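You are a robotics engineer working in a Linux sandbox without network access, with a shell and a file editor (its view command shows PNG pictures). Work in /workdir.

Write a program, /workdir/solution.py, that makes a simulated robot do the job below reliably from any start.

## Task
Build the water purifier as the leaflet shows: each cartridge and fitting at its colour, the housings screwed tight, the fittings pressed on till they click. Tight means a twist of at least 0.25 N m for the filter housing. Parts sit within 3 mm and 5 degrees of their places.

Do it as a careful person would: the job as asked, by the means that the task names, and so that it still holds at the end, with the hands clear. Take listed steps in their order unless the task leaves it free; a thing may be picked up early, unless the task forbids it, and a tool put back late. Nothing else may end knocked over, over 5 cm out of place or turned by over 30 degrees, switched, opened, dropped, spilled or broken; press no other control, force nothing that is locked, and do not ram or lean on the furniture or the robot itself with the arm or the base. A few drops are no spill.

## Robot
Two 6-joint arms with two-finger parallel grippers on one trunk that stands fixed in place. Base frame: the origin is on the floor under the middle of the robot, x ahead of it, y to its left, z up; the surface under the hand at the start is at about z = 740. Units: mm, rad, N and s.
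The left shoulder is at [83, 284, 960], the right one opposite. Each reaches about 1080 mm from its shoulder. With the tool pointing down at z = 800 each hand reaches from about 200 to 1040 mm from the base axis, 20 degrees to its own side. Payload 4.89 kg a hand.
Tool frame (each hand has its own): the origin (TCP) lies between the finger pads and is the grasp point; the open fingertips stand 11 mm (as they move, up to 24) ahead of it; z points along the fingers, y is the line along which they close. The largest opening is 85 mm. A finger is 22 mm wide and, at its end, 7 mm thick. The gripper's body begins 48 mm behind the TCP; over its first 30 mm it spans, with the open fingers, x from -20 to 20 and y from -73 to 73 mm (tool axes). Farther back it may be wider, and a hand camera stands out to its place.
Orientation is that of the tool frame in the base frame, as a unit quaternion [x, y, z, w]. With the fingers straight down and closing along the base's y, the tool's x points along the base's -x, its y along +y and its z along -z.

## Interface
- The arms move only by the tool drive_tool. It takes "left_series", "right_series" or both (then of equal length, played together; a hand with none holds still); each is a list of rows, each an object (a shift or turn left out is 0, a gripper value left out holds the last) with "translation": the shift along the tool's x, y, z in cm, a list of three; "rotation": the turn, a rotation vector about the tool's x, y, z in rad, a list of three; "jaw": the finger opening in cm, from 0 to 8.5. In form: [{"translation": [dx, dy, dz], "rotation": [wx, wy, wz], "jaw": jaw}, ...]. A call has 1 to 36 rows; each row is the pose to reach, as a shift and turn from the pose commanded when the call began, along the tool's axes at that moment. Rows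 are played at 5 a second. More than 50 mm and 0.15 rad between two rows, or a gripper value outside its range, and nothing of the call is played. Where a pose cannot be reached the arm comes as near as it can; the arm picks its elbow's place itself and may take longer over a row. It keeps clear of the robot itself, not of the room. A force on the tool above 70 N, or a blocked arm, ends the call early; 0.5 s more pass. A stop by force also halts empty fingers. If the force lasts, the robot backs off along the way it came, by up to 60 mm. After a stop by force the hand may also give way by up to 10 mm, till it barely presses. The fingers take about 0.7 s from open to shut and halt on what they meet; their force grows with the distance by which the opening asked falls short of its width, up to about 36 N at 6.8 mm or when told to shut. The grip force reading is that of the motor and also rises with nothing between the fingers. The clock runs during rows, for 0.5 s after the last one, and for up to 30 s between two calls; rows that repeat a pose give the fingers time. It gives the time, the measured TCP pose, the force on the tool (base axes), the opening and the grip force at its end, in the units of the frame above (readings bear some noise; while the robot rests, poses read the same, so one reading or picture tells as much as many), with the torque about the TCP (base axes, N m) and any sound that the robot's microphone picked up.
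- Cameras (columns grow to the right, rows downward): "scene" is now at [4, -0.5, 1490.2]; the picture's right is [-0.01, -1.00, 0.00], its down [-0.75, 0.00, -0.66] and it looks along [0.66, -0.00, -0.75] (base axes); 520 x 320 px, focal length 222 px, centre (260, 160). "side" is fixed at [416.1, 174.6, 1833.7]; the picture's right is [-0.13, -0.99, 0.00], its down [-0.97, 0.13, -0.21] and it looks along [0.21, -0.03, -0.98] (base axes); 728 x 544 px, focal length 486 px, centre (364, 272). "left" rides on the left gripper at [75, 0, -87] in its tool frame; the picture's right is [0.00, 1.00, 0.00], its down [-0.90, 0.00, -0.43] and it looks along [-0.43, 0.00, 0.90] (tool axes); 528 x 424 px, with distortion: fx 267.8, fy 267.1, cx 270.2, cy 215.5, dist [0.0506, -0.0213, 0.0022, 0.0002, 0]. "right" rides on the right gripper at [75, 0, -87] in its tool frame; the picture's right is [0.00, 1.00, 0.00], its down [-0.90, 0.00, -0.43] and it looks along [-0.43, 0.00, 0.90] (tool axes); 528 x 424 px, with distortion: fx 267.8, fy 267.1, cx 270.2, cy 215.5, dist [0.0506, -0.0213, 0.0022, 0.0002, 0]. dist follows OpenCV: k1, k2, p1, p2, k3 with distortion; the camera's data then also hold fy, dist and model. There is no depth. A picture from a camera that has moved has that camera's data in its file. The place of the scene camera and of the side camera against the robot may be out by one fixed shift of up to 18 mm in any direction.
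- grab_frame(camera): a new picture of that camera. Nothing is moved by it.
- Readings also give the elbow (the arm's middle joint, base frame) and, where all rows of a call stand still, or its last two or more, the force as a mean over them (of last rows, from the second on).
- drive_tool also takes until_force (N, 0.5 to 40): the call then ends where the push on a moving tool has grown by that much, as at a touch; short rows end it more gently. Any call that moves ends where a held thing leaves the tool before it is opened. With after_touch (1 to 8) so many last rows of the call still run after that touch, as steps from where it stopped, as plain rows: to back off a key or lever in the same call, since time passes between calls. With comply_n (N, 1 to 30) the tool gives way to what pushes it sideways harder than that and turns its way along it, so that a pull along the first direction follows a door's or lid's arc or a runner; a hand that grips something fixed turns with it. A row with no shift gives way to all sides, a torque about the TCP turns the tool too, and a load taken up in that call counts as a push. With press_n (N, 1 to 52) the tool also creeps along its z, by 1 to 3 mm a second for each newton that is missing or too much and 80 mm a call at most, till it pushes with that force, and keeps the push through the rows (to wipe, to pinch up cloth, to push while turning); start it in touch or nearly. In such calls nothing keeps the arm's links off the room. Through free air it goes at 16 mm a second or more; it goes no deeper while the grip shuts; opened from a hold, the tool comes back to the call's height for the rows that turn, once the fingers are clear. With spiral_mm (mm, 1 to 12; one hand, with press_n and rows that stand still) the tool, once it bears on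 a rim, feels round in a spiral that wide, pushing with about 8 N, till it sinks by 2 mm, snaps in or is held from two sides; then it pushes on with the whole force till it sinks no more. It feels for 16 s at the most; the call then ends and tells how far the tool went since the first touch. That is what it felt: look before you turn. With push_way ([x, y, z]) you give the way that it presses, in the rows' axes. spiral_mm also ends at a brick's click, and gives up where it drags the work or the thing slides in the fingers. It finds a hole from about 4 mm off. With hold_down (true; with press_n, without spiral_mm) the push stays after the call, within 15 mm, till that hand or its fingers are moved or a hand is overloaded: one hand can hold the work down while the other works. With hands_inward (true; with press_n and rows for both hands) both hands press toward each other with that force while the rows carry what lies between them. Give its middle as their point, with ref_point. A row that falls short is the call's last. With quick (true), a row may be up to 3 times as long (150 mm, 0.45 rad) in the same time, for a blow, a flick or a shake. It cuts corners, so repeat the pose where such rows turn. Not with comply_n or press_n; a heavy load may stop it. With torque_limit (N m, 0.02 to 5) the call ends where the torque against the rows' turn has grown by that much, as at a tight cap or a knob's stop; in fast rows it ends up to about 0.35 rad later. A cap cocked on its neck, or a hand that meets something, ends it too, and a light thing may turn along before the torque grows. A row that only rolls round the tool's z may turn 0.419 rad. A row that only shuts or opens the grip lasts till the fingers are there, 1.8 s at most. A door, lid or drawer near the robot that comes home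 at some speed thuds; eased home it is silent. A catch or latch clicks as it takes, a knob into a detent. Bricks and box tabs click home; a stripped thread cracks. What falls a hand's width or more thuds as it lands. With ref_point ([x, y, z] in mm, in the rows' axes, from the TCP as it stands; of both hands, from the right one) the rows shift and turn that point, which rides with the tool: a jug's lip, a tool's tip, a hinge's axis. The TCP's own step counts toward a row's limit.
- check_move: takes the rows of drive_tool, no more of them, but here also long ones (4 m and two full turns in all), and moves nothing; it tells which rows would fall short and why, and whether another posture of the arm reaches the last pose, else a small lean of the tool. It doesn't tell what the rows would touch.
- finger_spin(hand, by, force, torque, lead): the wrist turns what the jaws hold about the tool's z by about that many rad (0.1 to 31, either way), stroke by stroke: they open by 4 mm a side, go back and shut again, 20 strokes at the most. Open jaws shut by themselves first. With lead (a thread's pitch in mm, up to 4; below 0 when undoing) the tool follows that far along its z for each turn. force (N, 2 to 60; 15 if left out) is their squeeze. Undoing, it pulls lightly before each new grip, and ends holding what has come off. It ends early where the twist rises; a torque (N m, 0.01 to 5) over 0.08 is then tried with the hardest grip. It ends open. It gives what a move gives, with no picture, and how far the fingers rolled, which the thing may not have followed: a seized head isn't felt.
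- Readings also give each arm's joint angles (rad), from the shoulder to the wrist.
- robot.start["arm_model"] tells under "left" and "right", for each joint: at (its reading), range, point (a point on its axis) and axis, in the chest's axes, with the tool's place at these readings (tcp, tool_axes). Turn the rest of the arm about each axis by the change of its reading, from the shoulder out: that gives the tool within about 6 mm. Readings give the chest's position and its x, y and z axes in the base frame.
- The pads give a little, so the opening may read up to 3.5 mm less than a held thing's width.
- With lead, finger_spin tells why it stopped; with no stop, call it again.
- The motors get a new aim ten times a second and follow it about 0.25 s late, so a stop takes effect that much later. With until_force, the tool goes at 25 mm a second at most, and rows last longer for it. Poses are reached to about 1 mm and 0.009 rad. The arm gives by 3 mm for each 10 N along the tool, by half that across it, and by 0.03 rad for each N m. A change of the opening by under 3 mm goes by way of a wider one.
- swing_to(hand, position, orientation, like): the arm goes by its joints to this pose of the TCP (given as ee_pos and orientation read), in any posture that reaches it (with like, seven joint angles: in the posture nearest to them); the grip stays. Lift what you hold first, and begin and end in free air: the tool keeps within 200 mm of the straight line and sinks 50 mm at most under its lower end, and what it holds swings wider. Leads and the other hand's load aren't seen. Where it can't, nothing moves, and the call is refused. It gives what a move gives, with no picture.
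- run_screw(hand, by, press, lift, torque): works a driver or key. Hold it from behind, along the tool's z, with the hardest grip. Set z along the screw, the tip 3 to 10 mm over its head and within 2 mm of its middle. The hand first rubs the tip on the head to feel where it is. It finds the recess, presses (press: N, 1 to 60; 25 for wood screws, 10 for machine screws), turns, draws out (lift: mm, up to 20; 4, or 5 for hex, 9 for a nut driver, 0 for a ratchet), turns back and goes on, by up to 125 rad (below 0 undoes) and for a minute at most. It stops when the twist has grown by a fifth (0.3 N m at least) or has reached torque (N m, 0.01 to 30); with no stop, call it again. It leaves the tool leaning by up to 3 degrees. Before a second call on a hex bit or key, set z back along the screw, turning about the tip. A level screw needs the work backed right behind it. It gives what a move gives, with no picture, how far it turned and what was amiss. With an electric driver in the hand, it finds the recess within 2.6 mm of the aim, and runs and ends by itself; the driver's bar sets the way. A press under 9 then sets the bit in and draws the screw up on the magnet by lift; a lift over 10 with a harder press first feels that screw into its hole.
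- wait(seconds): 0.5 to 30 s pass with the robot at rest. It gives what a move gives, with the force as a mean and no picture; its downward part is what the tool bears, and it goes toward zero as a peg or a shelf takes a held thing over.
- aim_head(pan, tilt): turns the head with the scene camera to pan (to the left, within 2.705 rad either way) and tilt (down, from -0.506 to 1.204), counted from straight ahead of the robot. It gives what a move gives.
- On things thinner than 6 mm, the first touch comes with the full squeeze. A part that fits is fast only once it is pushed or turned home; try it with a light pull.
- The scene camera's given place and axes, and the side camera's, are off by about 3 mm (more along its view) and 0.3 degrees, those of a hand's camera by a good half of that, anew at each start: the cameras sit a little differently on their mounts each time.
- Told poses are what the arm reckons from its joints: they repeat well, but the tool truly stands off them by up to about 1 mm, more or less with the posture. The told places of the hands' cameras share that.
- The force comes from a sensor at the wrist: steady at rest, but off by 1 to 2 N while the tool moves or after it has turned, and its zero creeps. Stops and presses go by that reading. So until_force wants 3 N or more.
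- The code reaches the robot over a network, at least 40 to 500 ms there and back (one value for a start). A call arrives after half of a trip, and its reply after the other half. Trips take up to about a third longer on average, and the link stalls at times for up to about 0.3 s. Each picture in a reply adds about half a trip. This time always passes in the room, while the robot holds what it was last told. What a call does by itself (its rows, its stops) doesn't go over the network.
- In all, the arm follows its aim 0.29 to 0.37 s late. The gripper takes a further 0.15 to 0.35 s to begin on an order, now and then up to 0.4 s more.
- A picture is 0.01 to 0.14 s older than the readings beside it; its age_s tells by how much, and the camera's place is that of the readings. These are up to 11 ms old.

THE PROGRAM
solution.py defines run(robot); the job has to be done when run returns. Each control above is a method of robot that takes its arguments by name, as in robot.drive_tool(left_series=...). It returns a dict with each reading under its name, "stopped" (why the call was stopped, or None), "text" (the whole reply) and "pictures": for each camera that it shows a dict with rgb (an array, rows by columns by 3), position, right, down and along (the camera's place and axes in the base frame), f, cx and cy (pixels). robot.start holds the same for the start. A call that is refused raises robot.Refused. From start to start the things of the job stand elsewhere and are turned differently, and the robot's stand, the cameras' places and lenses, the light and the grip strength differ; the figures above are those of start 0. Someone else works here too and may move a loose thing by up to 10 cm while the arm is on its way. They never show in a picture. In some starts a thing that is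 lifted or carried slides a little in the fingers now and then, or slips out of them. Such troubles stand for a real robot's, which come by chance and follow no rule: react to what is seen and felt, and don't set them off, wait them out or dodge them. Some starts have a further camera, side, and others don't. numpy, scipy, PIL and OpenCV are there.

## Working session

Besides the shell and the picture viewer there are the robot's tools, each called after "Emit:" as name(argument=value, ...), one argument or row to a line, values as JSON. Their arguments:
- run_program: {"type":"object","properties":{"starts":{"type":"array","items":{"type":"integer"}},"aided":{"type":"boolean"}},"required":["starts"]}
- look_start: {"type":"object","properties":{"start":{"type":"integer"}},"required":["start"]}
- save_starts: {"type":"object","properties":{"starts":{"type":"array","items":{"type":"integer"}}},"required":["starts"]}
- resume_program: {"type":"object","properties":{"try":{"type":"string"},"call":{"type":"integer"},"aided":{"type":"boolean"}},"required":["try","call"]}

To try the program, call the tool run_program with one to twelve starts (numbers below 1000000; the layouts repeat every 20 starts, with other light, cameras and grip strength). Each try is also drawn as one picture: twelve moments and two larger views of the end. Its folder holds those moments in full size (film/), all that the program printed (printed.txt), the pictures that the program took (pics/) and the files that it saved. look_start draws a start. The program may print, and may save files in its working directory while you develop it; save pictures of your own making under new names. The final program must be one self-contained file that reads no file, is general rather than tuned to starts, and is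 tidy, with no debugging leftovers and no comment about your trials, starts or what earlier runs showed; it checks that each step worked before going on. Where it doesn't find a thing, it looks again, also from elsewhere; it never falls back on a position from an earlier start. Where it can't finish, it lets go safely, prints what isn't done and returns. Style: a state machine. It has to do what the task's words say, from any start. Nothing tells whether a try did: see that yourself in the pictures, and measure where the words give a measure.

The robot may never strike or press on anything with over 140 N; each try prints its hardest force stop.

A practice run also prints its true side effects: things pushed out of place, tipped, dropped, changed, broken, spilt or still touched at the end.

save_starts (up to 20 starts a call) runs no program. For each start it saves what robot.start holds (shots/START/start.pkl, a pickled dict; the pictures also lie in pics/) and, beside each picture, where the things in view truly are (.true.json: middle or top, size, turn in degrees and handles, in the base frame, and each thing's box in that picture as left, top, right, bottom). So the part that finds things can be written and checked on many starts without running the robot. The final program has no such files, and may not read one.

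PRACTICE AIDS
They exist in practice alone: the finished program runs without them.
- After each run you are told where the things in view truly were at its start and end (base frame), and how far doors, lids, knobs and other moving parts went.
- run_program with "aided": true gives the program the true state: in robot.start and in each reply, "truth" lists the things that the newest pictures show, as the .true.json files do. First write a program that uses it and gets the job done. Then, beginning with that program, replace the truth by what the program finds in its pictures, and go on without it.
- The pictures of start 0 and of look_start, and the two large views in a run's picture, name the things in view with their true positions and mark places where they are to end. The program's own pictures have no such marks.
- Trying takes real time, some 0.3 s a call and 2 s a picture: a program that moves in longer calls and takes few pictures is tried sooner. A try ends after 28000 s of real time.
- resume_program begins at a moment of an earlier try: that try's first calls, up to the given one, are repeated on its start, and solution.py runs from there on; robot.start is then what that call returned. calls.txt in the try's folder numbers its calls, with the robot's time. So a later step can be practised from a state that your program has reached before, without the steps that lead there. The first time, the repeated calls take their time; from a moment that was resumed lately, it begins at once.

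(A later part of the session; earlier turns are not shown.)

```bash
cd /workdir; cat src/15_parts.py src/20_grip.py src/22_arm.py
```

```text
# ------------------------------------------------------------------ the kit

DECK = 32.0
BOSS_TOP = DECK + 12
BOSS_X = (-84.5, 0.0, 84.5)
BOSS_Y = 30.2
PEG_X = (-98.7, -34.25, 34.25, 98.7)
PEG_Y = -40.2
TABLE_HALF_WIDTH = 700.0
TRAY_HALF = np.array([158.0, 142.0])
TRAY_FLOOR = 4.0
TRAY_RIM = 14.0
RAIL_TOP = 12.7
SPOUT_PEG = (20.0, -30.0)
CARD = turn(deg(30) * Y)
PRESENT = 0.35


@dataclass(frozen=True)
class Grip:
    """Where the fingers may take a part: round a point, with their tips `beyond` mm past it.
    The less sure a grip is, the higher is its cost."""
    point: tuple
    width: float
    beyond: float
    headings: tuple = tuple(range(0, 360, 15))
    cost: float = 0.0


@dataclass(eq=False)
class Kind:
    """A sort of thing.  Its spots (colour, points, weight) are what a search looks for.  Each of its
    rests, standing first, tells which way of it then points up (tilt from z and heading, in degrees).
    A true fit of it is better than `least`.  A round thing's outline shows no heading;
    a keyed part is mounted at the base's heading; `sweep` bounds the headings that are searched.
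    A thing that looks quite different once it has fallen over has a second kind for that look."""
    name: str
    body: Body
    spots: list
    rests: tuple = ((0, 0),)
    grips: tuple = ()
    least: float = PRESENT
    round: bool = True
    keyed: bool = False
    sweep: float = 180
    lying: "Kind" = None

    def seen_at(self, pose):
        return self.lying if self.lying and pose[2, 2] < 0.7 else self

    def resting(self):
        for tilt, way in self.rests:
            pose = turn(-deg(tilt) * Y) @ turn(-deg(way) * Z)
            middle = apply(pose, self.body.middle) * (tilt > 20)
            yield shift(-middle[:2], -apply(pose, self.body.points)[:, 2].min()) @ pose

    @property
    def small(self):
        return bool(self.body.extent < 30)


def tilted(*tilts):
    return tuple((tilt, 0) for tilt in tilts)


def hoops(radius, *heights, count=6):
    return np.vstack([radius * circle(count) + height * Z for height in heights])


def table_kind():
    """The origin is in the middle of the top's front edge; the floor shows before it and on its right."""
    def border(out):
        corner = np.array([-out, -TABLE_HALF_WIDTH - out, 0])
        return np.vstack([spaced(corner, corner + 1100 * Y, 70), spaced(corner, corner + 400 * X, 40)])

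    outline = oblong_mark(shift(1000, 0, 0), 1000, TABLE_HALF_WIDTH, (-1, 0, 1.3), 15)
    near = (outline.rows[:, 0] < 400) & (outline.rows[:, 1] < 400)
    top = Block((0, -TABLE_HALF_WIDTH, -30), (900, TABLE_HALF_WIDTH, 0))
    spots = [(brown, border(8), 1), (brown, border(-8), -1)]
    return Kind("table", Body([top], [Mark(outline.rows[near], Z)]), spots, round=False, sweep=15)


def base_kind():
    on_white = (-0.7, 0, -0.3)
    solids = [Block((-127, -67, 0), (127, 67, DECK - 1))]
    for x, tint in zip(BOSS_X, ((0, 0.3, -1), DARK, on_white)):
        at = shift(x, BOSS_Y, 0)
        solids.append(Turned([(23, DECK), (23, BOSS_TOP)], None, at))
        solids.append(Turned([(5.7, BOSS_TOP), (5.7, DECK + 26), (4.7, DECK + 27)], tint, at))
    solids += [Turned([(5, DECK), (5, DECK + 14)], None, shift(x, PEG_Y, 0)) for x in PEG_X]
    tints = ((-0.8, -0.3, 0.3), (0, -0.2, -0.8), (0, -0.5, -0.5), DARK)
    marks = [disc_mark(np.array([x, PEG_Y, DECK]), 13, tint) for x, tint in zip(PEG_X, tints)]
    marks += [oblong_mark(shift(x, -9, DECK), 18, 4.3, tint, 2) for x, tint in zip(BOSS_X[1:], (DARK, on_white))]
    marks.append(Brink(oblong_mark(shift(0, 0, DECK - 1.1), 127.7, 67.7, LIGHT, 5).rows, Z))
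    spots = [(colour, hoops(9, DECK, count=4) + (x, PEG_Y, 0), 0.25) for x, colour in zip(PEG_X, (blue, gold, red))]
    spots.append((green, spaced((70, -9, DECK), (100, -9, DECK), 10), 0.25))
    return Kind("base", Body(solids, marks), spots, round=False)


def leaflet_kind():
    solids = [Block((-2, -212, 0), (8, 212, 306), CARD), Block((0, -212, 0), (190, 212, 8))]
    outline = oblong_mark(CARD @ shift(0, 0, 155.5) @ turn(-np.pi / 2 * Y), 148.5, 210, ANY, 8)
    icons = ((orange, [(77, 180)]), (red, [(-166, 180), (-148, 44), (-147, 138)]), (blue, [(76, 95), (-93, 44)]),
             (pale_blue, [(-100, 72), (-134, 72), (-168, 72)]))
    spots = [(colour, apply(CARD, [(0, *place) for place in places]), 0.25) for colour, places in icons]
    return Kind("leaflet", Body(solids, [outline]), spots, round=False, sweep=45)


def tray_kind():
    (a, b), solids = TRAY_HALF, []
    for side in (np.eye(4), turn(np.pi * Z)):
        solids += [Block((a - 5, -b, 0), (a, b, TRAY_RIM), side), Block((-a, b - 5, 0), (a, b, TRAY_RIM), side)]
    inner, outer = (oblong_mark(shift(0, 0, TRAY_RIM), a + d, b + d, ANY, 55).rows[:, :3] for d in (-8, 10))
    outline = oblong_mark(shift(0, 0, TRAY_RIM - 1), a, b, TEAL, 8)
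    return Kind("tray", Body(solids, [outline]), [(teal, inner, 1), (teal, outer, -1)], round=False, sweep=90)


def rack_kinds():
    """What stands up from the trays' floors: pegs on the right one, rails and cups on the left one."""
    def stub(radius, x, y):
        return Turned([(radius, 0), (radius, RAIL_TOP)], None, shift(x, y, 0))

    pegs = [stub(3, *place) for place in (SPOUT_PEG, (5, 84), (-98, 59), (-98, -82))]
    cups = [stub(9.5, -3, y) for y in (-89, 1, 91)]
    rails = [Block((-121, y + side - 2.5, 0), (-77, y + side + 2.5, RAIL_TOP - 1))
             for y in (-89, 1, 91) for side in (-16.5, 16.5)]
    return Kind("pegs", Body(pegs), []), Kind("rails and cups", Body(rails + cups), [])


def ring_kind():
    body = Body([Turned([(24.7, 0), (28.7, 0), (29.75, 1.8), (28.7, 3.6), (24.7, 3.6), (23.7, 1.8)], DARK, hollow=True)])
    spots = [(black, hoops(26.7, 2, count=16), 1.3), (black, hoops(13, 2), -0.7), (black, hoops(38, 2), -0.6)]
    return Kind("sealing ring", body, spots, grips=(Grip((0, 0, 1.8), 59, 3.3),), least=0.5)


def cartridge_kind(name, tint, colour):
    body = Body([Turned([(19.65, 0), (19.65, 90.6)], tint)], [disc_mark(90.6 * Z, 6.5, DARK)])
    spots = [(colour, hoops(16, 6, 32, 58, 86), 1), (colour, hoops(32, 102), -0.5)]
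    return Kind(f"{name} cartridge", body, spots, tilted(0, 90), (Grip((0, 0, 74), 39, 13),), least=0.55)


def bung_kind():
    body = Body([Turned([(4.5, 0), (5.4, 1), (5.4, 10.3)], ORANGE),
                 Turned([(11.75, 10.3), (11.75, 19.9), (11.3, 20.4)], ORANGE)])
    spots = [(orange, np.vstack([hoops(9, 12, 19), hoops(3, 2, count=3)]), 1), (orange, hoops(22, 18), -0.8)]
    grips = tuple(Grip((0, 0, z), 23.5, 3.5, cost=cost) for z, cost in ((15.5, 0), (17.7, 1.2), (10.8, 1.2)))
    return Kind("top bung", body, spots, tilted(0, 56, 90, 180), grips, least=0.55)


def housing_kind():
    bands = [band_mark(28.9, 14, Z, BLUE), band_mark(28.9, 95.5, -Z, BLUE), band_mark(28.9, 112.4, Z, BLUE)]
    body = Body([Turned([(28.9, 0), (28.9, 112.9), (26.6, 115.2)], BLUE)], bands)
    spots = [(pale_blue, hoops(25, 5, 40, 75, 110), 1), (pale_blue, hoops(42, 128), -0.5)]
    return Kind("filter housing", body, spots, tilted(0, 90), (Grip((0, 0, 101), 58, 14),))


def knob_kind():
    body = Body([Turned([(9, 0), (9, 13.5)], RED), Turned([(13.6, 13.5), (13.6, 25.5), (11.5, 27.6)], RED)],
                [disc_mark(0 * Z, 5.5, DARK, -Z)])
    spots = [(red, np.vstack([hoops(11, 15, 26), hoops(6, 2, count=4)]), 1)]
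    return Kind("tap knob", body, spots, tilted(0, 71, 90, 180), (Grip((0, 0, 17), 27.5, 4),), least=0.48)


def gauge_kind():
    body = Body([Turned([(8.7, 0), (8.7, 16.8)], YELLOW), Turned([(17.15, 16.8), (17.15, 29.7)], YELLOW)],
                [disc_mark(29.7 * Z, 15.05, (-0.3, 0, 1)), disc_mark(0 * Z, 5.5, DARK, -Z)])
    spots = [(gold, np.vstack([hoops(15.5, 18, 27, count=8), hoops(6, 2, count=4)]), 1),
             (bright, hoops(9, 30), 0.4), (gold, hoops(30, 27), -0.6), (bright, hoops(26, 30), -0.4)]
    grips = (Grip((0, 0, 19.5), 34, 4),)
    return Kind("pressure gauge", body, spots, tilted(0, 64, 90, 180), grips, least=0.45, keyed=True)


def elbow_kind():
    nozzle = shift(0, 0, 23.9) @ turn(-np.pi / 2 * Y)
    body = Body([Turned([(9.25, 0), (9.25, 30.3), (6.75, 32.8)], BLUE),
                 Turned([(6.83, 0), (6.83, 20.1)], BLUE, nozzle), Turned([(5.5, 20.1), (5.5, 23.2)], None, nozzle)])
    spots = [(blue, np.vstack([hoops(6, 3, 28, count=4), apply(nozzle, hoops(3, 17, count=4))]), 1)]
    grips = (Grip((-7, 0, 19), 32.4, 4, (90, 270)), Grip((0, 0, 19), 18.5, 4, (0, 180)),
             *(Grip((-7, side, 19), 32.4, 4, (81, 99, 261, 279), 2) for side in (-3.5, 3.5)))
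    rests = (*tilted(0, 50, 180), (90, 81), (90, -81))
    return Kind("inlet elbow", body, spots, rests, grips, least=0.48, round=False, keyed=True)


def spout_kind():
    """The spout stands only on its peg in a tray, and leans there; by one grip its bend hides its foot."""
    a = np.linspace(0, np.pi, 34)
    arc = np.stack([0 * a, 30 * np.cos(a) - 30, 97.2 + 30 * np.sin(a)], 1)
    line = np.vstack([spaced(37.4 * Z, arc[0], 3), arc, spaced(arc[-1], arc[-1] - 12 * Z, 3)])
    body = Body([Turned([(9.5, 0), (9.5, 33.4), (5.5, 37.4)], ANY), Tube(line, 3.9, ANY)])
    beside = np.vstack([line[19::8] + side * X for side in (-14, 14)])
    along = np.vstack([line[::3], 10 * Z, 25 * Z])
    spots = [(chrome, along, 1), (chrome, beside, -0.8)]
    grips = (Grip((0, -7, 104), 7.9, 18, (270,)), Grip((0, -7, 104), 7.9, 18, (90,), cost=2),
             Grip((0, 0, 25), 19, 3, (0, 90, 180, 270)), *(Grip((x, 0, 25), 19, 3, (0, 180), 1) for x in (-2, 2)))
    rests = ((4, 90), (90, 5), (90, 175))
    streak = Kind("glint", Body([Tube(line, 2.2, LIGHT), Tube(spaced(0 * Z, 33 * Z, 3), 4.5, LIGHT)]), [(glint, along, 1)])
    return Kind("spout", body, spots, rests, grips, least=0.4, round=False, keyed=True, lying=streak)


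TABLE, BASE, LEAFLET, TRAY, RACKS = table_kind(), base_kind(), leaflet_kind(), tray_kind(), rack_kinds()
RING, BUNG, HOUSING = ring_kind(), bung_kind(), housing_kind()
CARTRIDGES = (cartridge_kind("sediment", CREAM, cream), cartridge_kind("carbon", DARK, black),
              cartridge_kind("membrane", GREEN, green))
ELBOW, GAUGE, KNOB, SPOUT = FITTINGS = elbow_kind(), gauge_kind(), knob_kind(), spout_kind()
KIT = {HOUSING: 3, **dict.fromkeys(CARTRIDGES, 1), KNOB: 1, BUNG: 3, GAUGE: 1, ELBOW: 1, RING: 3, SPOUT: 1}


@dataclass(eq=False)
class Thing:
    kind: Kind
    pose: np.ndarray
    mounted: bool = False

    @property
    def middle(self):
        return apply(self.pose, self.kind.body.middle)

    @property
    def top(self):
        return (self.kind.body.points @ self.pose[2, :3]).max() + self.pose[2, 3]

    @property
    def rest(self):
        """Its pose, brought over the origin of level ground."""
        return shift(-self.middle[:2], -apply(self.pose, self.kind.body.points)[:, 2].min()) @ self.pose

    @property
    def upright(self):
        return self.pose[2, 2] > 0.95

    def pieces(self):
        return [apply(self.pose, piece) for piece in self.kind.body.pieces]

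    def distance(self, points, limit):
        """The distance of points from the thing, as far as it is under the limit."""
        body, local = self.kind.body, apply(inverse(self.pose), points)
        near = (abs(local - body.middle) < body.half + np.expand_dims(limit, -1)).all(-1)
        distances = np.zeros(near.shape) + limit
        if near.any():
            distances[near] = np.minimum(distances[near], body.distance(local[near]))
        return distances

# ------------------------------------------------------------------ the gripper and the arm

CAMERA_MOUNT = np.array([[0, -0.9026, -0.4304, 75], [1, 0, 0, 0], [0, -0.4304, 0.9026, -87.3], [0, 0, 0, 1]])
FINGERS_DOWN = turn(np.pi * Y)
WIDEST = 85.0


def tip_ahead(opening):
    """How far the fingertips stand ahead of the TCP; they move on an arc."""
    return np.sqrt(57.5 ** 2 - (opening / 2 - 5.7) ** 2) - 33


def finger_pieces(opening):
    """The fingers, their links and the palm as convex pieces in the tool frame."""
    gap, tip = opening / 2, tip_ahead(opening)
    knee = (62 + 0.11 * opening, -57 - 0.26 * opening)
    outlines = [
        (11, [(gap, tip), (gap + 7, tip), (gap + 13, tip - 12), (gap + 14, tip - 40), (gap, tip - 40)]),
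        (14, [(gap + 1, tip - 38), (gap + 15, tip - 38), (gap + 30, tip - 47), (knee[0] + 3, knee[1]),
              (knee[0] - 10, knee[1] - 6), (gap + 1, tip - 48)]),
        (20, [(gap + 2, tip - 41), (gap + 13, tip - 41), (gap + 14, tip - 48), (22, -92), (7, -88)]),
        (14, [(0, -50), (16, -50), (28, -60), (0, -60)]),
        (30, [(0, -67), (30, -67), (38, -95), (0, -95)])]
    return [np.array([(x, side * y, z) for x in (-half, half) for y, z in outline], float)
            for half, outline in outlines for side in (-1, 1)]


def pads_body():
    """The outlines of the wide open fingertips as the hand's own camera sees them."""
    gap, tip = 42.6, tip_ahead(85.2)
    lines = (((11, gap + 1.5, tip - 3.7), (11, gap + 6, tip - 3.7), Z),
             ((-6, gap, tip - 0.5), (8, gap, tip - 0.5), -Y),
             ((-10.7, gap, tip - 7), (-10.7, gap, tip - 33), -Y),
             ((11, gap + 6.6, tip - 1.5), (11, gap + 6.6, tip - 7), Y))
    rows = [edge_rows(spaced(a, b, 0.7) * side, unit(np.subtract(b, a)) * side, out * side, DARK)
            for a, b, out in lines for side in ((1, -1, 1), (1, 1, 1))]
    return Body([Block((-1, -1, -1), (1, 1, 1))], [Mark(np.vstack(rows), unit(X - Z))])


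PADS = pads_body()



def hand_balls(opening):
    """Balls (x, y, z, radius) in the tool frame that together hold the gripper and its camera."""
    gap, tip = opening / 2, tip_ahead(opening)
    knuckle, knee = (0, gap + 17, tip - 53, 14), (0, 51 + 0.11 * opening, -60 - 0.26 * opening, 14)
    finger = np.array([
        *[(x, gap + 3.5, tip - 3.5, 3.5) for x in (-7.5, 0, 7.5)],
        *[(x, gap + r, tip - z, r) for x in (-4.5, 4.5) for z, r in ((12, 6.5), (22, 7), (33, 7))],
        *[(x, gap + 8, tip - 49, 9) for x in (-11, 11)],
        *np.linspace(knuckle, knee, 3), (0, 14, -68, 19), (0, 40, -90, 22), (-40, 8, -105, 20)])
    body = [(0, 0, z, 44) for z in (-105, -140, -175, -210)] + [(80, 0, -104, 30), (52, 0, -125, 20)]
    return np.vstack([finger, finger * (1, -1, 1, 1), body])


def carried(poses, balls):
    """The balls as they stand at each of the poses."""
    points = balls[:, :3] @ poses[..., :3, :3].swapaxes(-1, -2) + poses[..., None, :3, 3]
    return np.concatenate([points, np.broadcast_to(balls[:, 3:], points[..., :1].shape)], -1)


class Arm:
    """The geometry of one arm with its elbow up.  Its methods take arrays of tool poses."""
    TOOL, LINK, OFFSET = 242.0, 100.0, 134.0
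    FOLDED, STRETCHED = 153.0, 812.0
    ROLL = 2.95

    def __init__(self, root):
        self.root, self.side = root, np.sign(root[1])

    def wrist(self, positions, axes):
        """The wrist's last pivot, the way of the link before it, and the normal of the arm's plane."""
        pivot = positions - self.TOOL * axes
        x, y = np.moveaxis(pivot - self.root, -1, 0)[:2]
        pan = np.arctan2(y, x) + self.side * np.arcsin(self.OFFSET / np.hypot(x, y).clip(self.OFFSET))
        normal = np.stack([-np.sin(pan), np.cos(pan), 0 * pan], -1)
        return pivot, unit(np.cross(axes, normal)), normal

    def roll(self, tools):
        """The angle of the last joint; it falls as the tool turns about its z."""
        link = self.wrist(tools[..., :3, 3], tools[..., :3, 2])[1]
        return np.arctan2(-(link * tools[..., :3, 1]).sum(-1), -(link * tools[..., :3, 0]).sum(-1))

    def rolled(self, positions, axes, rolls):
        """The tool poses with these positions, z axes and angles of the last joint."""
        link = self.wrist(positions, axes)[1]
        x = np.sin(rolls)[..., None] * np.cross(axes, link) - np.cos(rolls)[..., None] * link
        tools = np.zeros(x.shape[:-1] + (4, 4))
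        tools[..., :3, :] = np.stack(np.broadcast_arrays(x, np.cross(axes, x), axes, positions), -1)
        tools[..., 3, 3] = 1
        return tools

    def strain(self, tools):
        """A cost that grows near the arm's limits and is endless beyond them."""
        pivot, link, normal = self.wrist(tools[..., :3, 3], tools[..., :3, 2])
        span = np.linalg.norm(np.cross(pivot - self.LINK * link - self.root, normal), axis=-1)
        roll, sideways = abs(self.roll(tools)), abs((tools[..., :3, 2] * normal).sum(-1))
        shares = np.array([ramp(span, 740, self.STRETCHED), ramp(span, 300, self.FOLDED),
                           ramp(roll, 2.6, self.ROLL), ramp(sideways, 0.6, 0.88)])
        return np.where(shares.max(0) < 1, (shares ** 2).sum(0), np.inf)

    def wrist_balls(self, tools):
        pivot, link, normal = self.wrist(tools[..., :3, 3], tools[..., :3, 2])
        points = np.stack([pivot] + [pivot - self.LINK * link + self.side * d * normal for d in (0, 70, 140)], -2)
        return np.concatenate([points, np.full(points[..., :1].shape, 58)], -1)

    def balls(self, tools, of_hand):
        return np.concatenate([carried(tools, of_hand), self.wrist_balls(tools)], -2)

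    def within_reach(self, tool):
        """The nearest pose that the arm reaches on the level line from its root."""
        way = unit((tool[:3, 3] - self.root) * (1, 1, 0))
        tools = np.array([shift(d * way) @ tool for d in sorted(range(-250, 120, 5), key=abs)])
        return tools[np.isfinite(self.strain(tools)).argmax()]

    def line(self, start, end, step, twist):
        """Poses on the straight way to the end, at most a step and a twist apart, with an even roll."""
        def spread(count):
            return self.rolled(np.linspace(start[:3, 3], end[:3, 3], count + 1),
                               unit(np.linspace(start[:3, 2], end[:3, 2], count + 1)),
                               np.linspace(self.roll(start), self.roll(end), count + 1))

        trial = Rotation.from_matrix(spread(16)[:, :3, :3])
        turning = 16 * (trial[1:] * trial[:-1].inv()).magnitude().max()
        return list(spread(int(max(apart(start, end) / step, turning / twist)) + 1)[1:])
```

```bash
cd /workdir; cat src/30_view.py; cat dev/harness.py
```

```text
# ------------------------------------------------------------------ pictures and fitting

def straightened(picture):
    """A picture's pixels without the lens's distortion, the mask of those that exist, and its lens."""
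    lens = np.array([[picture["f"], 0, picture["cx"]], [0, picture.get("fy", picture["f"]), picture["cy"]], [0, 0, 1]])
    rgb = picture["rgb"].astype(np.float32)
    maps = cv2.initUndistortRectifyMap(lens, np.array(picture.get("dist", np.zeros(5))), None, lens,
                                       rgb.shape[1::-1], cv2.CV_32FC1)
    exists = cv2.remap(np.ones(rgb.shape[:2], np.uint8), *maps, cv2.INTER_NEAREST)
    return cv2.remap(rgb, *maps, cv2.INTER_CUBIC, borderMode=cv2.BORDER_REPLICATE), exists, lens


def grown(mask, by):
    return cv2.dilate(mask, np.ones((2 * by + 1, 2 * by + 1), np.uint8), borderValue=1)


class View:
    """A hand camera's picture.  Once balanced, its colours are such that the table is about (1, 1, 1)."""

    def __init__(self, picture, tool, opening, mount):
        rgb, exists, self.lens = straightened(picture)
        self.rgb = cv2.GaussianBlur(rgb, (0, 0), 0.7)
        self.tool = tool
        self.remount(mount)
        fingers = self.cover([apply(tool, piece) for piece in finger_pieces(opening)])
        self.free = 1 - grown(fingers | (1 - exists), 3)
        self.hue = self.saturation = self.light = None

    def remount(self, mount):
        pose = self.tool @ mount
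        self.eye, self.matrix = pose[:3, 3], self.lens @ inverse(pose)[:3]

    def taken_from(self, tool):
        """The view as it would be from another pose, which holds true of what rides with the hand."""
        view = copy.copy(self)
        view.eye, view.matrix = apply(tool @ inverse(self.tool), self.eye), self.matrix @ self.tool @ inverse(tool)
        view.tool = tool
        return view

    def balance(self, white):
        self.rgb /= white.astype(np.float32)
        logs = np.log(self.rgb.clip(0) + 0.04)
        reds, blues = logs[..., 0] - logs[..., 1], logs[..., 2] - logs[..., 1]
        self.hue, self.saturation = np.degrees(np.arctan2(blues, reds)), np.hypot(reds, blues)
        self.light = self.rgb.mean(-1)

    def project(self, points):
        q = apply(self.matrix, points)
        return q[..., :2] / np.maximum(q[..., 2:], 1)

    def sample(self, image, pixels):
        flat = pixels.reshape(-1, 2).astype(np.float32)
        grid = np.resize(flat, (len(flat) // 1024 + 1, 1024, 2))
        values = cv2.remap(image, grid, None, cv2.INTER_LINEAR)
        return values.reshape(-1, *image.shape[2:])[:len(flat)].reshape(pixels.shape[:-1] + image.shape[2:])

    def shows(self, points):
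        return self.sample(self.free, self.project(points)) > 0

    def cover(self, pieces):
        mask = np.zeros(self.rgb.shape[:2], np.uint8)
        for piece in pieces:
            corners = np.round(np.clip(self.project(piece), -3000, 3000) * 8).astype(np.int32)
            cv2.fillConvexPoly(mask, cv2.convexHull(corners), 1, shift=3)
        return mask

    def normals(self, rows):
        """The pixels of edge rows and their outward normals in the picture."""
        pixels = self.project(rows[:, :3])
        along = self.project(rows[:, :3] + 0.2 * rows[:, 3:6]) - pixels
        normals = unit(np.stack([along[:, 1], -along[:, 0]], 1))
        out = self.project(rows[:, :3] + 0.2 * rows[:, 6:9]) - pixels
        return pixels, normals * np.where((normals * out).sum(1) < 0, -1, 1)[:, None]


def table_white(views, table):
    """The commonest colour on the table top, which is the table's own grey."""
    points = np.mgrid[500:1100:10, -650:650:10, table:table + 1].reshape(3, -1).T
    pixels = np.vstack([view.sample(view.rgb, view.project(points))[view.shows(points)] for view in views])
    chroma = np.log(pixels.clip(1))
    chroma -= chroma.mean(1, keepdims=True)
    mode = np.median(chroma, 0)
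    for share in (50, 40, 30, 30):
        apart = np.linalg.norm(chroma - mode, axis=1)
        alike = apart <= np.percentile(apart, share)
        mode = np.median(chroma[alike], 0)
    return np.exp(mode) * np.median(pixels[alike])


@dataclass
class Match:
    """A body's edge points beside the edges that a view shows for them."""
    view: View
    points: np.ndarray
    normals: np.ndarray
    found: np.ndarray
    weights: np.ndarray

    def errors(self, pose):
        return ((self.view.project(apply(pose, self.points)) - self.found) * self.normals).sum(1)


def contrast(step, tints):
    """How well colour steps from inside to outside suit their tints."""
    grey = step.mean(-1, keepdims=True)
    untinted = np.sqrt(grey[..., 0] ** 2 + 2 * ((step - grey) ** 2).sum(-1))
    return np.where(tints.any(-1), (step * tints).sum(-1), untinted)


def hidden_by(things, points, eye):
    sight = points + np.arange(2, 260, 6)[:, None, None] * unit(eye - points)
    hidden = np.zeros(len(points), bool)
    for thing in things:
        hidden |= thing.distance(sight, 2).min(0) < 1
    return hidden


def match_edges(view, body, pose, reach, others=(), masked=True):
    rows = body.edges(apply(inverse(pose), view.eye))
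    if masked:
        points = apply(pose, rows[:, :3])
        rows = rows[view.shows(points) & ~hidden_by(others, points, view.eye)]
    pixels, normals = view.normals(moved_edges(pose, rows))
    offsets = np.arange(-reach - 1.5, reach + 1.6, 0.5)
    line = pixels[:, None] + offsets[:, None] * normals[:, None]
    aside = normals[:, None, ::-1] * (1, -1)
    colours = view.sample(view.rgb, np.array([line - aside, line, line + aside])).mean(0)
    response = contrast(colours[:, :-4] - colours[:, 4:], rows[:, None, 9:])
    offsets, middle = offsets[3:-3], response[:, 1:-1]
    peaks = np.where((middle >= response[:, :-2]) & (middle >= response[:, 2:]), middle, 0)
    best = (peaks / (1 + (offsets / reach) ** 2)).argmax(1)
    index = np.arange(len(rows))
    before, top, after = (response[index, best + k] for k in range(3))
    where = offsets[best] + np.clip(0.25 * (after - before) / np.maximum(2 * top - before - after, 1e-6), -0.5, 0.5)
    weights = np.clip((peaks[index, best] - 0.025) / 0.06, 0, 1)
    return Match(view, rows[:, :3], normals, pixels + where[:, None] * normals, weights)


def robust_step(errors_of, weights, spread, stiffness, strayed):
    """One Gauss-Newton solution that discounts outliers and is held near zero by a stiffness."""
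    count = len(stiffness)
    errors = errors_of(np.zeros(count))
    slopes = np.stack([(errors_of(1e-3 * e) - errors) / 1e-3 for e in np.eye(count)], 1)
    step = np.zeros(count)
    for _ in range(6):
        weighted = slopes.T * weights / (1 + ((errors + slopes @ step) / spread) ** 2)
        step = -np.linalg.solve(weighted @ slopes + np.diag(stiffness), weighted @ errors + stiffness * strayed)
    return step


def freedom(shifts=(), turns=()):
    """The ways in which a fit may move a body: a step of 1 is 1 mm or 1 degree."""
    return np.array([[*v, 0, 0, 0] for v in shifts] + [[0, 0, 0, *deg(v)] for v in turns])


def fit(body, pose, views, ways, reaches=(6, 4, 2.5, 2), others=()):
    """Moves a body onto its edges in the views; gives the pose and the share of edges found there."""
    pivot = apply(pose, body.middle)
    total = np.zeros(len(ways))

    def pose_at(amounts):
        move = amounts @ ways
        return shift(pivot + move[:3]) @ turn(move[3:]) @ shift(-pivot) @ pose

    for reach in reaches:
        matches = [match_edges(view, body, pose_at(total), reach, others) for view in views]
        weights = np.concatenate([m.weights for m in matches])
        if len(weights) < 12:
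            return pose, 0.0

        def errors_of(step):
            return np.concatenate([m.errors(pose_at(total + step)) for m in matches])

        total = total + robust_step(errors_of, weights, reach / 4, np.full(len(ways), 0.02), total)
    return pose_at(total), float(np.mean(weights * np.exp(-0.5 * errors_of(0) ** 2)))


def calibrate(views, base):
    """Finds how a camera sits on its hand from views of the base and of the fingertips.
    Gives that pose and the share of edges that are found with it."""
    def arrange(amounts):
        mount = shift(amounts[:3]) @ CAMERA_MOUNT @ turn(deg(amounts[3:6]))
        for view in views:
            view.remount(mount)
        return mount, shift(amounts[6:9]) @ base @ turn(deg(amounts[9]) * Z)

    def pads_found(amounts):
        arrange(amounts)
        return sum(match_edges(view, PADS, view.tool, 3, masked=False).weights.mean() for view in views)

    total = max((np.r_[offset, [0] * 7] for offset in np.mgrid[-8:9:2, -8:9:2, -5:6:5].reshape(3, -1).T), key=pads_found)
    stiffness = np.array([0.3] * 3 + [30] * 3 + [0.001, 0.001, 10, 0.001])
    for reach in (9, 6, 4, 2, 2):
        pose = arrange(total)[1]
        on_base = [match_edges(view, BASE.body, pose, reach) for view in views]
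        on_pads = [match_edges(view, PADS, view.tool, reach, masked=False) for view in views]
        weights = np.concatenate([m.weights for m in on_base + on_pads])

        def errors_of(step):
            pose = arrange(total + step)[1]
            return np.concatenate([m.errors(pose) for m in on_base] + [m.errors(m.view.tool) for m in on_pads])

        total = total + robust_step(errors_of, weights, reach / 4, stiffness, total)
    return arrange(total)[0], float(np.mean(weights * np.exp(-0.5 * errors_of(0) ** 2)))



# ================= development harness =================
import pickle, time, os, traceback
np.set_printoptions(precision=1, suppress=True, linewidth=200)
_log = open('log.txt', 'w', buffering=1)
_print = print
def log(*a): _log.write(' '.join(map(str, a)) + '\n')
def print(*a):
    log('PRINT', *a)
KINDS = {k.name: k for k in [TABLE, BASE, LEAFLET, TRAY, *RACKS, *KIT]}
def tilt_of(P): return np.degrees(np.arccos(np.clip(P[2, 2], -1, 1)))
def snapshot(j):
    th = j.scene.things
    return dict(table=j.scene.table, things=[(t.kind.name, t.pose.copy(), t.mounted) for t in th], steps=[(s.place.copy(), th.index(s.thing) if s.thing in th else None, s.turned, s.fast, s.done) for s in j.steps], hand=j.hand.name,
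                cams={h.name: (h.mount, h.white) for h in j.hands}, held=j.held, tools={h.name: (h.tool, h.opening) for h in j.hands},
                target=th.index(j.plan.thing) if j.plan and j.plan.thing in th else None, state=getattr(j, '_state', None))
class Rec:
    def __init__(s, robot):
        s.r = robot; s.start = dict(robot.start); s.Refused = robot.Refused; s.n = 0; s.job = None; s.known = []; s.truth = []; s.t = 0
        s.f = open('rec.pkl', 'wb')
        s.rng = np.random.default_rng(int(sum(int(p['rgb'].sum()) for p in s.start.get('pictures', {}).values())))
        s.slips = [int(s.rng.choice(g)) for g in globals().get('SLIPS', ())]; log('SLIPS', s.slips)
    def __getattr__(s, name):
        def call(**k):
            j = s.job; key = j.hand.name + '_series' if j else ''
            if name == 'drive_tool' and getattr(j, '_state', '') == 'carry' and j.steps.index(j.step) in s.slips and len(k[key]) > 3:
                s.slips.remove(j.steps.index(j.step)); cut = s.rng.integers(3, len(k[key]) + 1); rows = k[key] = k[key][:cut]
                for row in rows[-3:]: row['jaw'] = (j.hand.opening + 10) / 10
                s.r.drive_tool(**k); s.n += 1; o = dict(s.r.drive_tool(**{key: [{'jaw': 0}]})); o['stopped'] = 'INJECTED slip'
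            else: o = getattr(s.r, name)(**k)
            s.n += 1; s.t = o.get('t', s.t)
            s.truth = o.get('truth') or []
            rec = dict(n=s.n, name=name, args=k, reply={a: b for a, b in o.items() if a != 'pictures'})
            if name == 'grab_frame':
                rec['snap'] = snapshot(j); p = dict(o['pictures'][k['camera']]); p['png'] = cv2.imencode('.png', p.pop('rgb'))[1]; rec['picture'] = p; log(f'  {s.n} pic {k["camera"]}')
            else:
                h = j.hand.name; opts = {a: b for a, b in k.items() if 'series' not in a and a != 'push_way'}
                rows = k.get(h + '_series') or []
                heard = [l for l in o['text'].split('\n') if not l.startswith(('left', 'right', 'chest', 'head pan', 't:', 'stopped in'))]
                if h + '_ee_pos' in o:
                    log(f"  {s.n} t{s.t:.0f} {h[0]} {name if name != 'drive_tool' else len(rows)}{' jaw%.0f' % (rows[-1]['jaw'] * 10) if rows and 'jaw' in rows[-1] else ''} {opts or ''} p{np.array(o[h+'_ee_pos'])} r{o[h+'_joint angles'][6]:.2f} F{np.array(o[h+'_ft_force'])} Tz{o[h+'_wrist_torque'][2]} w{o[h+'_width']} g{o[h+'_finger_force']:.0f}",
                        ('STOP ' + o['stopped'].split('): ')[-1].replace('the force on the tool changed by as much as was asked', 'touch').split('; the commanded')[0].replace('it sank and bears again, or is held from two sides', 'sank')[:120]) if o['stopped'] else '', '|'.join(heard).replace(' tool went since the first touch', '')[:200])
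            pickle.dump(rec, s.f); s.f.flush()
            return o
        return call
    def true(s, thing):
        c = [t for t in s.truth if t['name'].endswith(thing.kind.name)]
        if not c: return ''
        t = min(c, key=lambda t: np.linalg.norm(t['centre'] - thing.middle))
        return f"ERR{thing.middle - t['centre']} tilt {tilt_of(thing.pose):.0f}/{t['tilt']}" + (f" yaw {np.degrees(heading(thing.pose[:, 0])):.1f}/{t['yaw']}" if thing.kind.keyed or thing.kind is BASE else '')
_fit = fit
def fit(body, pose, views, ways, *a, **k):
    P, q = _fit(body, pose, views, ways, *a, **k)
    st = [f.name for f in traceback.extract_stack(limit=5)]
    if not ({'readings', 'furniture', 'with_heading'} & set(st) or 'measure' in st and 'confirm' in st):
        nm = [n for n, kd in KINDS.items() if kd.body is body]
        rev = any(f.name == 'review' for f in traceback.extract_stack(limit=5))
        if not rev or q < 0.4:
            log(f"      {'review' if rev else 'fit'} {nm[0] if nm else '?'} v{len(views)} w{len(ways)} d{apply(P, body.middle) - apply(pose, body.middle)} r{np.degrees(rotvec_of(P @ inverse(pose)))} q{q:.2f}")
    return P, q
def run(robot):
    R = Rec(robot)
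    if RESUME:
        sn = pickle.load(open(RESUME, 'rb')); R.start.setdefault('arm_model', sn['arm_model']); R.n = sn['n']
        if 'left_ee_pos' not in R.start: R.start.update(robot.wait(seconds=0.5)); R.n += 1
    j = R.job = Job(R); t0 = time.time()
    def wrap_state(name):
        f = getattr(j, name)
        def g():
            p0 = j.plan; j._state = name; c0 = time.process_time()
            if name == 'choose':
                pickle.dump({**snapshot(j), 'n': R.n, 'arm_model': R.start['arm_model']}, open(f'snap{R.n}.pkl', 'wb'))
            log(f"{name.upper()} [{j.step.kind.name if j.step else '-'}] call {R.n}")
            try: out = f()
            except (Trouble, robot.Refused): raise
            except Exception: log(traceback.format_exc()); raise
            p = j.plan
            if name == 'survey':
                for t in j.scene.things: log('    ', t.kind.name, t.middle, R.true(t))
                for h in j.hands: log('    mount', h.mount[:3, 3] - CAMERA_MOUNT[:3, 3], np.degrees(rotvec_of(inverse(CAMERA_MOUNT) @ h.mount)) * 10)
            elif name == 'choose' and out is State.AIM:
                log(f"    plan {p.hand.name} {p.thing.kind.name} at {p.thing.middle} cost {p.cost:.1f} w{p.hold.width} lean {180 - tilt_of(p.grasp):.0f}/{180 - tilt_of(p.goal @ p.hold.pose):.0f} {'mount' if p.mounts else 'DETOUR'} {p.goal[:3, 3]} cpu {time.process_time() - c0:.1f}")
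            elif (p := p or p0) and R.truth:
                if j.held is not None: p.thing.pose = j.hand.tool @ j.held
                log('    =>', R.true(p.thing), '| base', R.true(j.scene.base) if name in ('carry', 'align', 'verify', 'screw') else '')
            return out
        setattr(j, name, g)
    for st in State: wrap_state(st.name.lower())
    if RESUME:
        j.scene.table = sn['table']; j.scene.things = [Thing(KINDS[n], p, m) for n, p, m in sn['things']]
        for s, (pl, i, tu, fa, s.done) in zip(j.steps, sn['steps']): s.place, s.thing, s.turned, s.fast = pl, (None if i is None else j.scene.things[i]), tu, fa
        for h in j.hands: h.mount, h.white = sn['cams'][h.name]; h.look()
        j.hand = [h for h in j.hands if h.name == sn['hand']][0]
        j.survey = lambda: State.CHOOSE
    if ONLY:
        sv = j.survey
        def survey():
            out = sv()
            if out is State.CHOOSE:
                for i, s in enumerate(j.steps):
                    if i not in ONLY and not s.done:
                        s.turned, s.fast, s.done = 19, True, True; s.thing = Thing(s.kind, j.scene.base.pose @ s.seat, True)
                        if i < min(ONLY) or s.kind is HOUSING and 12 <= max(ONLY) and min(ONLY) >= 9: j.scene.things.append(s.thing)
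            return out
        j.survey = survey; j.inspect = lambda: setattr(j, 'jolted', False) or State.CHOOSE
    experiment(j, R) if 'experiment' in globals() else j.run()
    log(f'END t={R.t} real={time.time() - t0:.0f} left={[s.kind.name for s in j.steps if not s.done]}')
    _print(f'END t={R.t} left={[s.kind.name for s in j.steps if not s.done]}')
```

```bash
cd /workdir; cat src/35_find.py
```

```text
# ------------------------------------------------------------------ finding things

WORK_AREA = ((260, -1000), (1150, 800))
GOOD = 0.8


class Search:
    """Lays views over each other, level by level, on a grid over a stretch of the table."""

    def __init__(self, views, low, high, cell, known=()):
        self.views, self.low, self.cell = views, np.array(low, float), cell
        self.size = tuple(np.ceil((np.array(high) - low) / cell).astype(int))
        self.points = np.dstack([*(self.low[:, None, None] + cell * np.indices(self.size)), np.zeros(self.size)])
        self.open = [view.free.astype(np.float32) for view in views]
        self.colours, self.levels = {}, {}
        for thing in known:
            self.leave_out(thing)

    def leave_out(self, thing):
        for view, unexplained in zip(self.views, self.open):
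            unexplained[grown(view.cover(thing.pieces()), 2) > 0] = 0
        self.levels.clear()

    def level(self, colour, z):
        """For each cell at height z, how much the views agree that it has the colour."""
        z = 3 * round(z / 3)
        if colour not in self.colours:
            self.colours[colour] = [colour(view).astype(np.float32) for view in self.views]
        if (colour, z) not in self.levels:
            cells = np.array([[0, self.cell, self.low[0]], [self.cell, 0, self.low[1]], [0, 0, z], [0, 0, 1]])
            sums = sum(cv2.warpPerspective(cv2.merge([likeness * unexplained, unexplained]), view.matrix @ cells,
                                           self.size[::-1], flags=cv2.INTER_LINEAR | cv2.WARP_INVERSE_MAP)
                       for view, likeness, unexplained in zip(self.views, self.colours[colour], self.open))
            self.levels[colour, z] = sums[..., 0] / (sums[..., 1] + 0.3)
        return self.levels[colour, z]

    def scores(self, kind, pose):
        """How well the kind's spots suit the views when the pose is shifted to each cell."""
        total = np.zeros(self.size, np.float32)
        for colour, points, weight in kind.seen_at(pose).spots:
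            for point in apply(pose, points):
                steps = np.round(point[:2] / self.cell).astype(int)
                here, there = ([slice(max(0, k), max(0, n + min(0, k))) for k, n in zip(way * steps, self.size)]
                               for way in (-1, 1))
                total[tuple(here)] += np.float32(weight / len(points)) * self.level(colour, point[2])[tuple(there)]
        return total

    def guesses(self, kind, rest, count, allowed=True):
        """The best allowed cells and headings for a thing that rests in this way, with their scores."""
        spread = max(np.linalg.norm(apply(rest, points)[:, :2], axis=1).max() for _, points, _ in kind.spots)
        step = min(30, 100 * self.cell / spread) if has_heading(kind, rest) else 360
        poses = [turn(deg(angle) * Z) @ rest for angle in np.arange(-kind.sweep, kind.sweep, step)]
        best, which = np.full(self.size, -1, np.float32), np.zeros(self.size, int)
        for k, pose in enumerate(poses):
            scores = self.scores(kind, pose)
            which[scores > best] = k
            best = np.maximum(best, scores)
        best *= allowed
        for _ in range(count):
            cell = np.unravel_index(best.argmax(), self.size)
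            yield best[cell], shift(self.points[cell]) @ poses[which[cell]]
            cv2.circle(best, (int(cell[1]), int(cell[0])), int(max(spread, 20) / self.cell), -1, -1)


@dataclass
class Reading:
    """A pose that a part may have: how well its outline fits there, and its merit against other readings."""
    merit: float
    quality: float
    pose: np.ndarray


def has_heading(kind, pose):
    return not kind.round or bool(abs(pose[2, 2]) < 0.95)


def variants(kind, pose):
    """A guessed pose, and the turns of it that colour alone cannot tell from it."""
    step = 360
    if has_heading(kind, pose):
        step = 90 if kind.small else 180 if kind is HOUSING else 360
    middle = apply(pose, kind.body.middle)
    return [shift(middle) @ turn(deg(angle) * Z) @ shift(-middle) @ pose for angle in range(0, 360, step)]


def postures(kind, pose):
    """All the ways in which a part might rest where it seems to have this pose."""
    middle, floor = apply(pose, kind.body.middle), apply(pose, kind.body.points)[:, 2].min()
    return [shift(middle[:2], floor) @ turn(deg(angle) * Z) @ rest
            for rest in kind.resting() for angle in range(0, 360, 60 if has_heading(kind, rest) else 360)]


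def nearest_views(kind, pose, views):
    views = [view for view in views if view.shows(apply(pose, kind.body.points[::7])).mean() > 0.4]
    return sorted(views, key=lambda view: np.linalg.norm(view.eye - pose[:3, 3]))[:4]


def measure(kind, pose, views, others):
    """Fits a part that rests on level ground to the nearest views that show it."""
    views = nearest_views(kind, pose, views)
    return fit(kind.seen_at(pose).body, pose, views, level_ways(kind, pose), (5, 3, 2), others) if views else (pose, 0.0)


def measure_aslant(kind, pose, views, others):
    """Fits a part that may lean on something, which takes two views."""
    views, reaches = nearest_views(kind, pose, views), (9, 9, 6, 4, 2.5, 2)
    return fit(kind.seen_at(pose).body, pose, views, all_ways(kind, pose), reaches, others) if views[1:] else (pose, 0.0)


def level_ways(kind, pose):
    return freedom([X, Y], [Z] * has_heading(kind, pose))


def all_ways(kind, pose):
    return freedom([X, Y, Z], pose[:3, :3].T[:2 if kind.round else 3])


def refit(body, pose, views, likely, unlikely, others=()):
    """Fits a body close to where it is expected.  A wider fit counts only where it is clearly better."""
    best = fit(body, pose, views, likely, (4, 2.5, 2), others)
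    for ways, margin in ((likely, 0.05), (unlikely, 0.15)):
        wider = fit(body, best[0], views, ways, (9, 6, 4, 2.5, 2), others) if len(ways) and best[1] < 1 - margin else best
        best = wider if wider[1] > best[1] + margin else best
    return best


def with_heading(kind, pose, views):
    """A standing gauge's heading shows only in its red needle, which rests at -135 degrees.
    Where glare hides the needle, the heading stays as it was."""
    if kind is not GAUGE or pose[2, 2] < 0.95:
        return pose
    redness, dial = np.zeros(360), [hoops(radius, kind.body.height, count=360) for radius in range(3, 10)]
    for view in (view for view in views if view.shows(apply(pose, dial)).all()):
        centred = fit(kind.body, pose, [view], freedom([X, Y]), (3, 2))[0]
        redness += view.sample(view.rgb, view.project(apply(centred, dial))).mean(0) @ (1, -0.7, -0.3)
    redness = np.mean([np.roll(redness, k) for k in range(-6, 7)], axis=0)
    plain = redness.max() > np.roll(redness, -redness.argmax())[40:-40].max() + 0.04
    return pose @ turn(deg(redness.argmax() + 135) * Z) if plain else pose


class Assembly:
    """The base and all that is mounted on it, to be fitted as one body."""
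    middle = BASE.body.middle

    def __init__(self, pose, things):
        self.things = [Thing(thing.kind, inverse(pose) @ thing.pose) for thing in things]

    def edges(self, eye):
        seen = []
        for thing in self.things:
            rows = moved_edges(thing.pose, thing.kind.body.edges(apply(inverse(thing.pose), eye)))
            seen.append(rows[~hidden_by([other for other in self.things[1:] if other is not thing], rows[:, :3], eye)])
        return np.vstack(seen)


def sits_at(kind, pose, seat, slack=1):
    """A housing may stand farther aside, since the fingers will centre it on its thread."""
    offsets, lean = ((8, 8, 5.5), deg(8)) if kind is HOUSING else (3, deg(5))
    return max(np.linalg.norm((pose - seat)[:3, 3] / offsets), angle_between(pose[:3, 2], seat[:3, 2]) / lean) < slack


class Scene:
    """What stands where on the table."""

    def __init__(self):
        self.level = 740.0
        self.table = None
        self.things = []

    def all(self, kind):
        return [thing for thing in self.things if thing.kind is kind]

    def loose(self, kind):
        return [thing for thing in self.all(kind) if not thing.mounted]

    def besides(self, *things):
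        return [thing for thing in self.things if thing not in things]

    @property
    def masking(self):
        """The things on which no part is looked for."""
        return [thing for thing in self.things if thing.kind not in (TRAY, *RACKS)]

    def margin(self, points):
        """How far points are inside the stretch of the table on which things stand."""
        local = apply(inverse(self.table), points)
        return np.minimum(local[..., 0], TABLE_HALF_WIDTH - 30 - abs(local[..., 1]))

    def from_wall(self, points):
        """A wall may stand just beyond the table's left end."""
        return TABLE_HALF_WIDTH + 30 - apply(inverse(self.table), points)[..., 1]

    def on_tray(self, points, inside):
        return np.any([(abs(apply(inverse(tray.pose), points)[..., :2]) < TRAY_HALF - inside).all(-1)
                       for tray in self.all(TRAY)], axis=0)

    def on_deck(self, points):
        return (abs(apply(inverse(self.base.pose), points)[..., :2]) < BASE.body.half[:2]).all(-1)

    def floor(self, points):
        return self.level + np.maximum(TRAY_FLOOR * self.on_tray(points, 3), DECK * self.on_deck(points))

    def settled(self, kind, pose):
        """The pose, lowered or raised till the part rests on the table, on a tray or on the base."""
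        floor = self.floor(apply(pose, kind.body.middle))
        return shift(0, 0, floor - apply(pose, kind.body.points)[:, 2].min()) @ pose

    def furniture(self, kind, search, others):
        """The pose of a large thing, or None."""
        fits = [fit(kind.body, pose, search.views, level_ways(kind, pose), (8, 4, 2), others)
                for score, pose in search.guesses(kind, shift(0, 0, self.level), 2) if score > 0.3]
        pose, quality = max(fits, key=lambda entry: entry[1], default=(None, 0))
        return pose if quality > 0.3 else None

    def furnish(self, views):
        """Finds the table, the base, the leaflet and the trays; tells whether all were found."""
        search, self.things = Search(views, *WORK_AREA, 5), []
        self.table = self.furniture(TABLE, search, ())
        for kind in (BASE, LEAFLET, TRAY, TRAY):
            pose = self.furniture(kind, search, self.things)
            if pose is not None:
                self.things.append(Thing(kind, pose))
                search.leave_out(self.things[-1])
        trays = sorted(self.all(TRAY), key=lambda tray: tray.middle[1])
        self.things += [Thing(rack, tray.pose) for rack, tray in zip(RACKS, trays)]
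        return self.table is not None and len(self.things) == 6

    def stock(self, views):
        """Finds all loose parts on the table and the trays afresh."""
        self.things = [thing for thing in self.things if thing.kind not in KIT or self.on_deck(thing.middle)]
        search = Search(views, *WORK_AREA, 3, self.masking)
        for kind, count in KIT.items():
            for _ in range(count - len(self.all(kind))):
                if self.enlist(kind, views, self.table_readings(kind, search, kind.least + 0.1)):
                    search.leave_out(self.things[-1])

    def guesses(self, kind, search, rests, allowed, raised=0.0):
        """Scores and poses by colour alone, of a part that rests on what is under it, or so far over the table."""
        lift, count = shift(0, 0, self.level + max(raised, 2)), 8 if kind is SPOUT else 2 if raised else 3
        return [(score, pose if raised else self.settled(kind, pose))
                for rest in rests for score, pose in search.guesses(kind, lift @ rest, count, allowed)]

    def readings(self, kind, views, guesses, good):
        """Fits a part from the better guesses.  Where no fit on level ground is good, it may lean on something."""
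        enough, found = 0.6 * max([0.5] + [score for score, _ in guesses]), []
        starts = [(score, start) for score, pose in guesses if score >= enough for start in variants(kind, pose)]
        for score, start in starts:
            pose, quality = measure(kind, start, views, self.things)
            found.append(Reading(quality + 0.5 * score, quality, pose))
        ranked = sorted(zip(found, starts), key=lambda entry: -entry[0].merit)
        for _, (score, start) in ranked[:8] if all(reading.quality < good for reading in found) else ():
            pose, quality = measure_aslant(kind, shift(0, 0, 6) @ start, views, self.things)
            found.append(Reading(quality - 0.12 + 0.5 * score, quality - 0.12, pose))
        return found

    def table_readings(self, kind, search, good):
        """Readings on the table and the trays, where most parts stand.
        Only on a tray can a spout stand, or a ring lie on rails."""
        standing, *tipped = kind.resting()
        on_table, on_tray = self.margin(search.points) > 0, self.on_tray(search.points, 25)
        guesses = self.guesses(kind, search, [standing], on_tray if kind is SPOUT else on_table)
        if kind is RING:
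            guesses += self.guesses(kind, search, [standing], on_tray, RAIL_TOP)
        found = self.readings(kind, search.views, guesses, good)
        if kind.small or all(reading.quality < good for reading in found):
            lying = self.readings(kind, search.views, self.guesses(kind, search, tipped, on_table), good)
            found += [replace(reading, merit=reading.merit - 0.1 * kind.small) for reading in lying]
        return found

    def deck_readings(self, kind, views):
        """Readings on the base, on a boss or on a cartridge.  A spout finds no rest there."""
        around = self.base.middle[:2]
        known = [thing for thing in self.things if thing.kind in KIT and not (kind.small and thing.kind in CARTRIDGES)]
        search = Search(views, around - 150, around + 150, 3, known)
        heights = () if kind is SPOUT else (DECK, BOSS_TOP, BOSS_TOP + CARTRIDGES[0].body.height)
        guesses = [self.guesses(kind, search, kind.resting(), self.on_deck(search.points), height) for height in heights]
        return self.readings(kind, views, sum(guesses, []), GOOD)

    def seat_readings(self, kind, views, seat):
        """Readings at a part's seat, upright or leaning."""
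        return self.readings(kind, views, [(0.6, seat @ turn(lean)) for lean in (0 * Z, *deg(8) * circle(6))], GOOD)

    def enlist(self, kind, views, readings):
        """Adds a part by the best of the readings that are good enough; tells whether there was one.
        Any thin streak looks somewhat like a spout, which therefore needs merit too."""
        fair = [r for r in readings if r.quality > kind.least and (kind is not SPOUT or r.merit > 0.75)]
        if fair:
            best = max(fair, key=lambda reading: reading.merit)
            self.things.append(Thing(kind, with_heading(kind, best.pose, views)))
        return bool(fair)

    def seek(self, kind, views, around, reach, seat=None):
        """Looks for a part round a point, on the base, and at a seat if one is given; tells whether it was found."""
        search = Search(views, around[:2] - reach, around[:2] + reach, 3, self.masking)
        found = self.table_readings(kind, search, GOOD)
        if all(reading.quality < GOOD for reading in found) and self.on_deck(search.points).any():
            found += self.deck_readings(kind, views) + ([] if seat is None else self.seat_readings(kind, views, seat))
        return self.enlist(kind, views, found)

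    def confirm(self, thing, views):
        """Measures a loose part anew; tells whether it is still there in the last view that should show it."""
        kind, pose, others = thing.kind, thing.pose, self.besides(thing)
        views = [view for view in views if self.in_sight(thing, view) > 0.3] or views
        if kind.small:
            pose, quality = measure(kind, pose, views, others)
            rivals = [measure(kind, other, views, others) for other in postures(kind, pose) if 0.2 < quality < 0.8]
            pose = max([(pose, quality + 0.1), *rivals], key=lambda entry: entry[1])[0]
        body, unlikely = kind.seen_at(pose).body, all_ways(kind, pose) if len(views) > 1 else ()
        pose, quality = refit(body, pose, views, level_ways(kind, pose), unlikely, others)
        there = min(quality, fit(body, pose, views[-1:], level_ways(kind, pose), (2,), others)[1]) > kind.least
        if there:
            thing.pose = with_heading(kind, max(pose, self.settled(kind, pose), key=lambda p: p[2, 3]), views)
        return there

    def in_sight(self, thing, view):
        """The share of the thing that nothing else hides in the view."""
        points = apply(thing.pose, thing.kind.body.points[::5])
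        return (view.shows(points) & ~hidden_by(self.besides(thing), points, view.eye)).mean()

    def review(self, view, target):
        """Follows up the loose parts near the target that the view shows plainly."""
        for thing in self.besides(target):
            near = thing.kind in KIT and not thing.mounted and apart(thing.pose, target.pose) < 220
            plain = near and self.in_sight(thing, view) > 0.85
            if plain and measure(thing.kind, thing.pose, [view], self.besides(thing))[1] < 0.25:
                self.things.remove(thing)
                if not self.seek(thing.kind, [view], thing.middle, 130):
                    self.things.append(thing)

    @property
    def base(self):
        return self.all(BASE)[0]

    @property
    def spout_peg(self):
        return apply(self.all(RACKS[0])[0].pose, (*SPOUT_PEG, TRAY_FLOOR))

    @property
    def built(self):
        return [self.base] + [thing for thing in self.things if thing.mounted]

    def move_base(self, pose):
        move = pose @ inverse(self.base.pose)
        for thing in self.built:
            thing.pose = move @ thing.pose

    def confirm_base(self, views):
        """Measures the base anew, with all that is mounted on it; tells whether it is still there."""
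        pose = self.base.pose
        pose, quality = refit(Assembly(pose, self.built), pose, views, level_ways(BASE, pose), (), self.besides(*self.built))
        if quality > PRESENT:
            self.move_base(pose)
        return quality > PRESENT

    def seek_base(self, views):
        around = self.base.middle[:2]
        pose = self.furniture(BASE, Search(views, around - 320, around + 320, 5), ())
        if pose is not None:
            self.move_base(pose)
        return pose is not None

    def confirm_seat(self, thing, seat, views):
        """Tells whether the views show the part at the seat, and if so takes its measured pose.
        A bung that lies askew in its hole looks much like a seated one, so it has to fit well."""
        kind = thing.kind
        pose, quality = refit(kind.body, seat, views, level_ways(kind, seat), all_ways(kind, seat), self.besides(thing))
        sits = quality > kind.least + 0.22 * (kind is BUNG) and sits_at(kind, pose, seat)
        if sits:
            thing.pose = pose
        return sits
```

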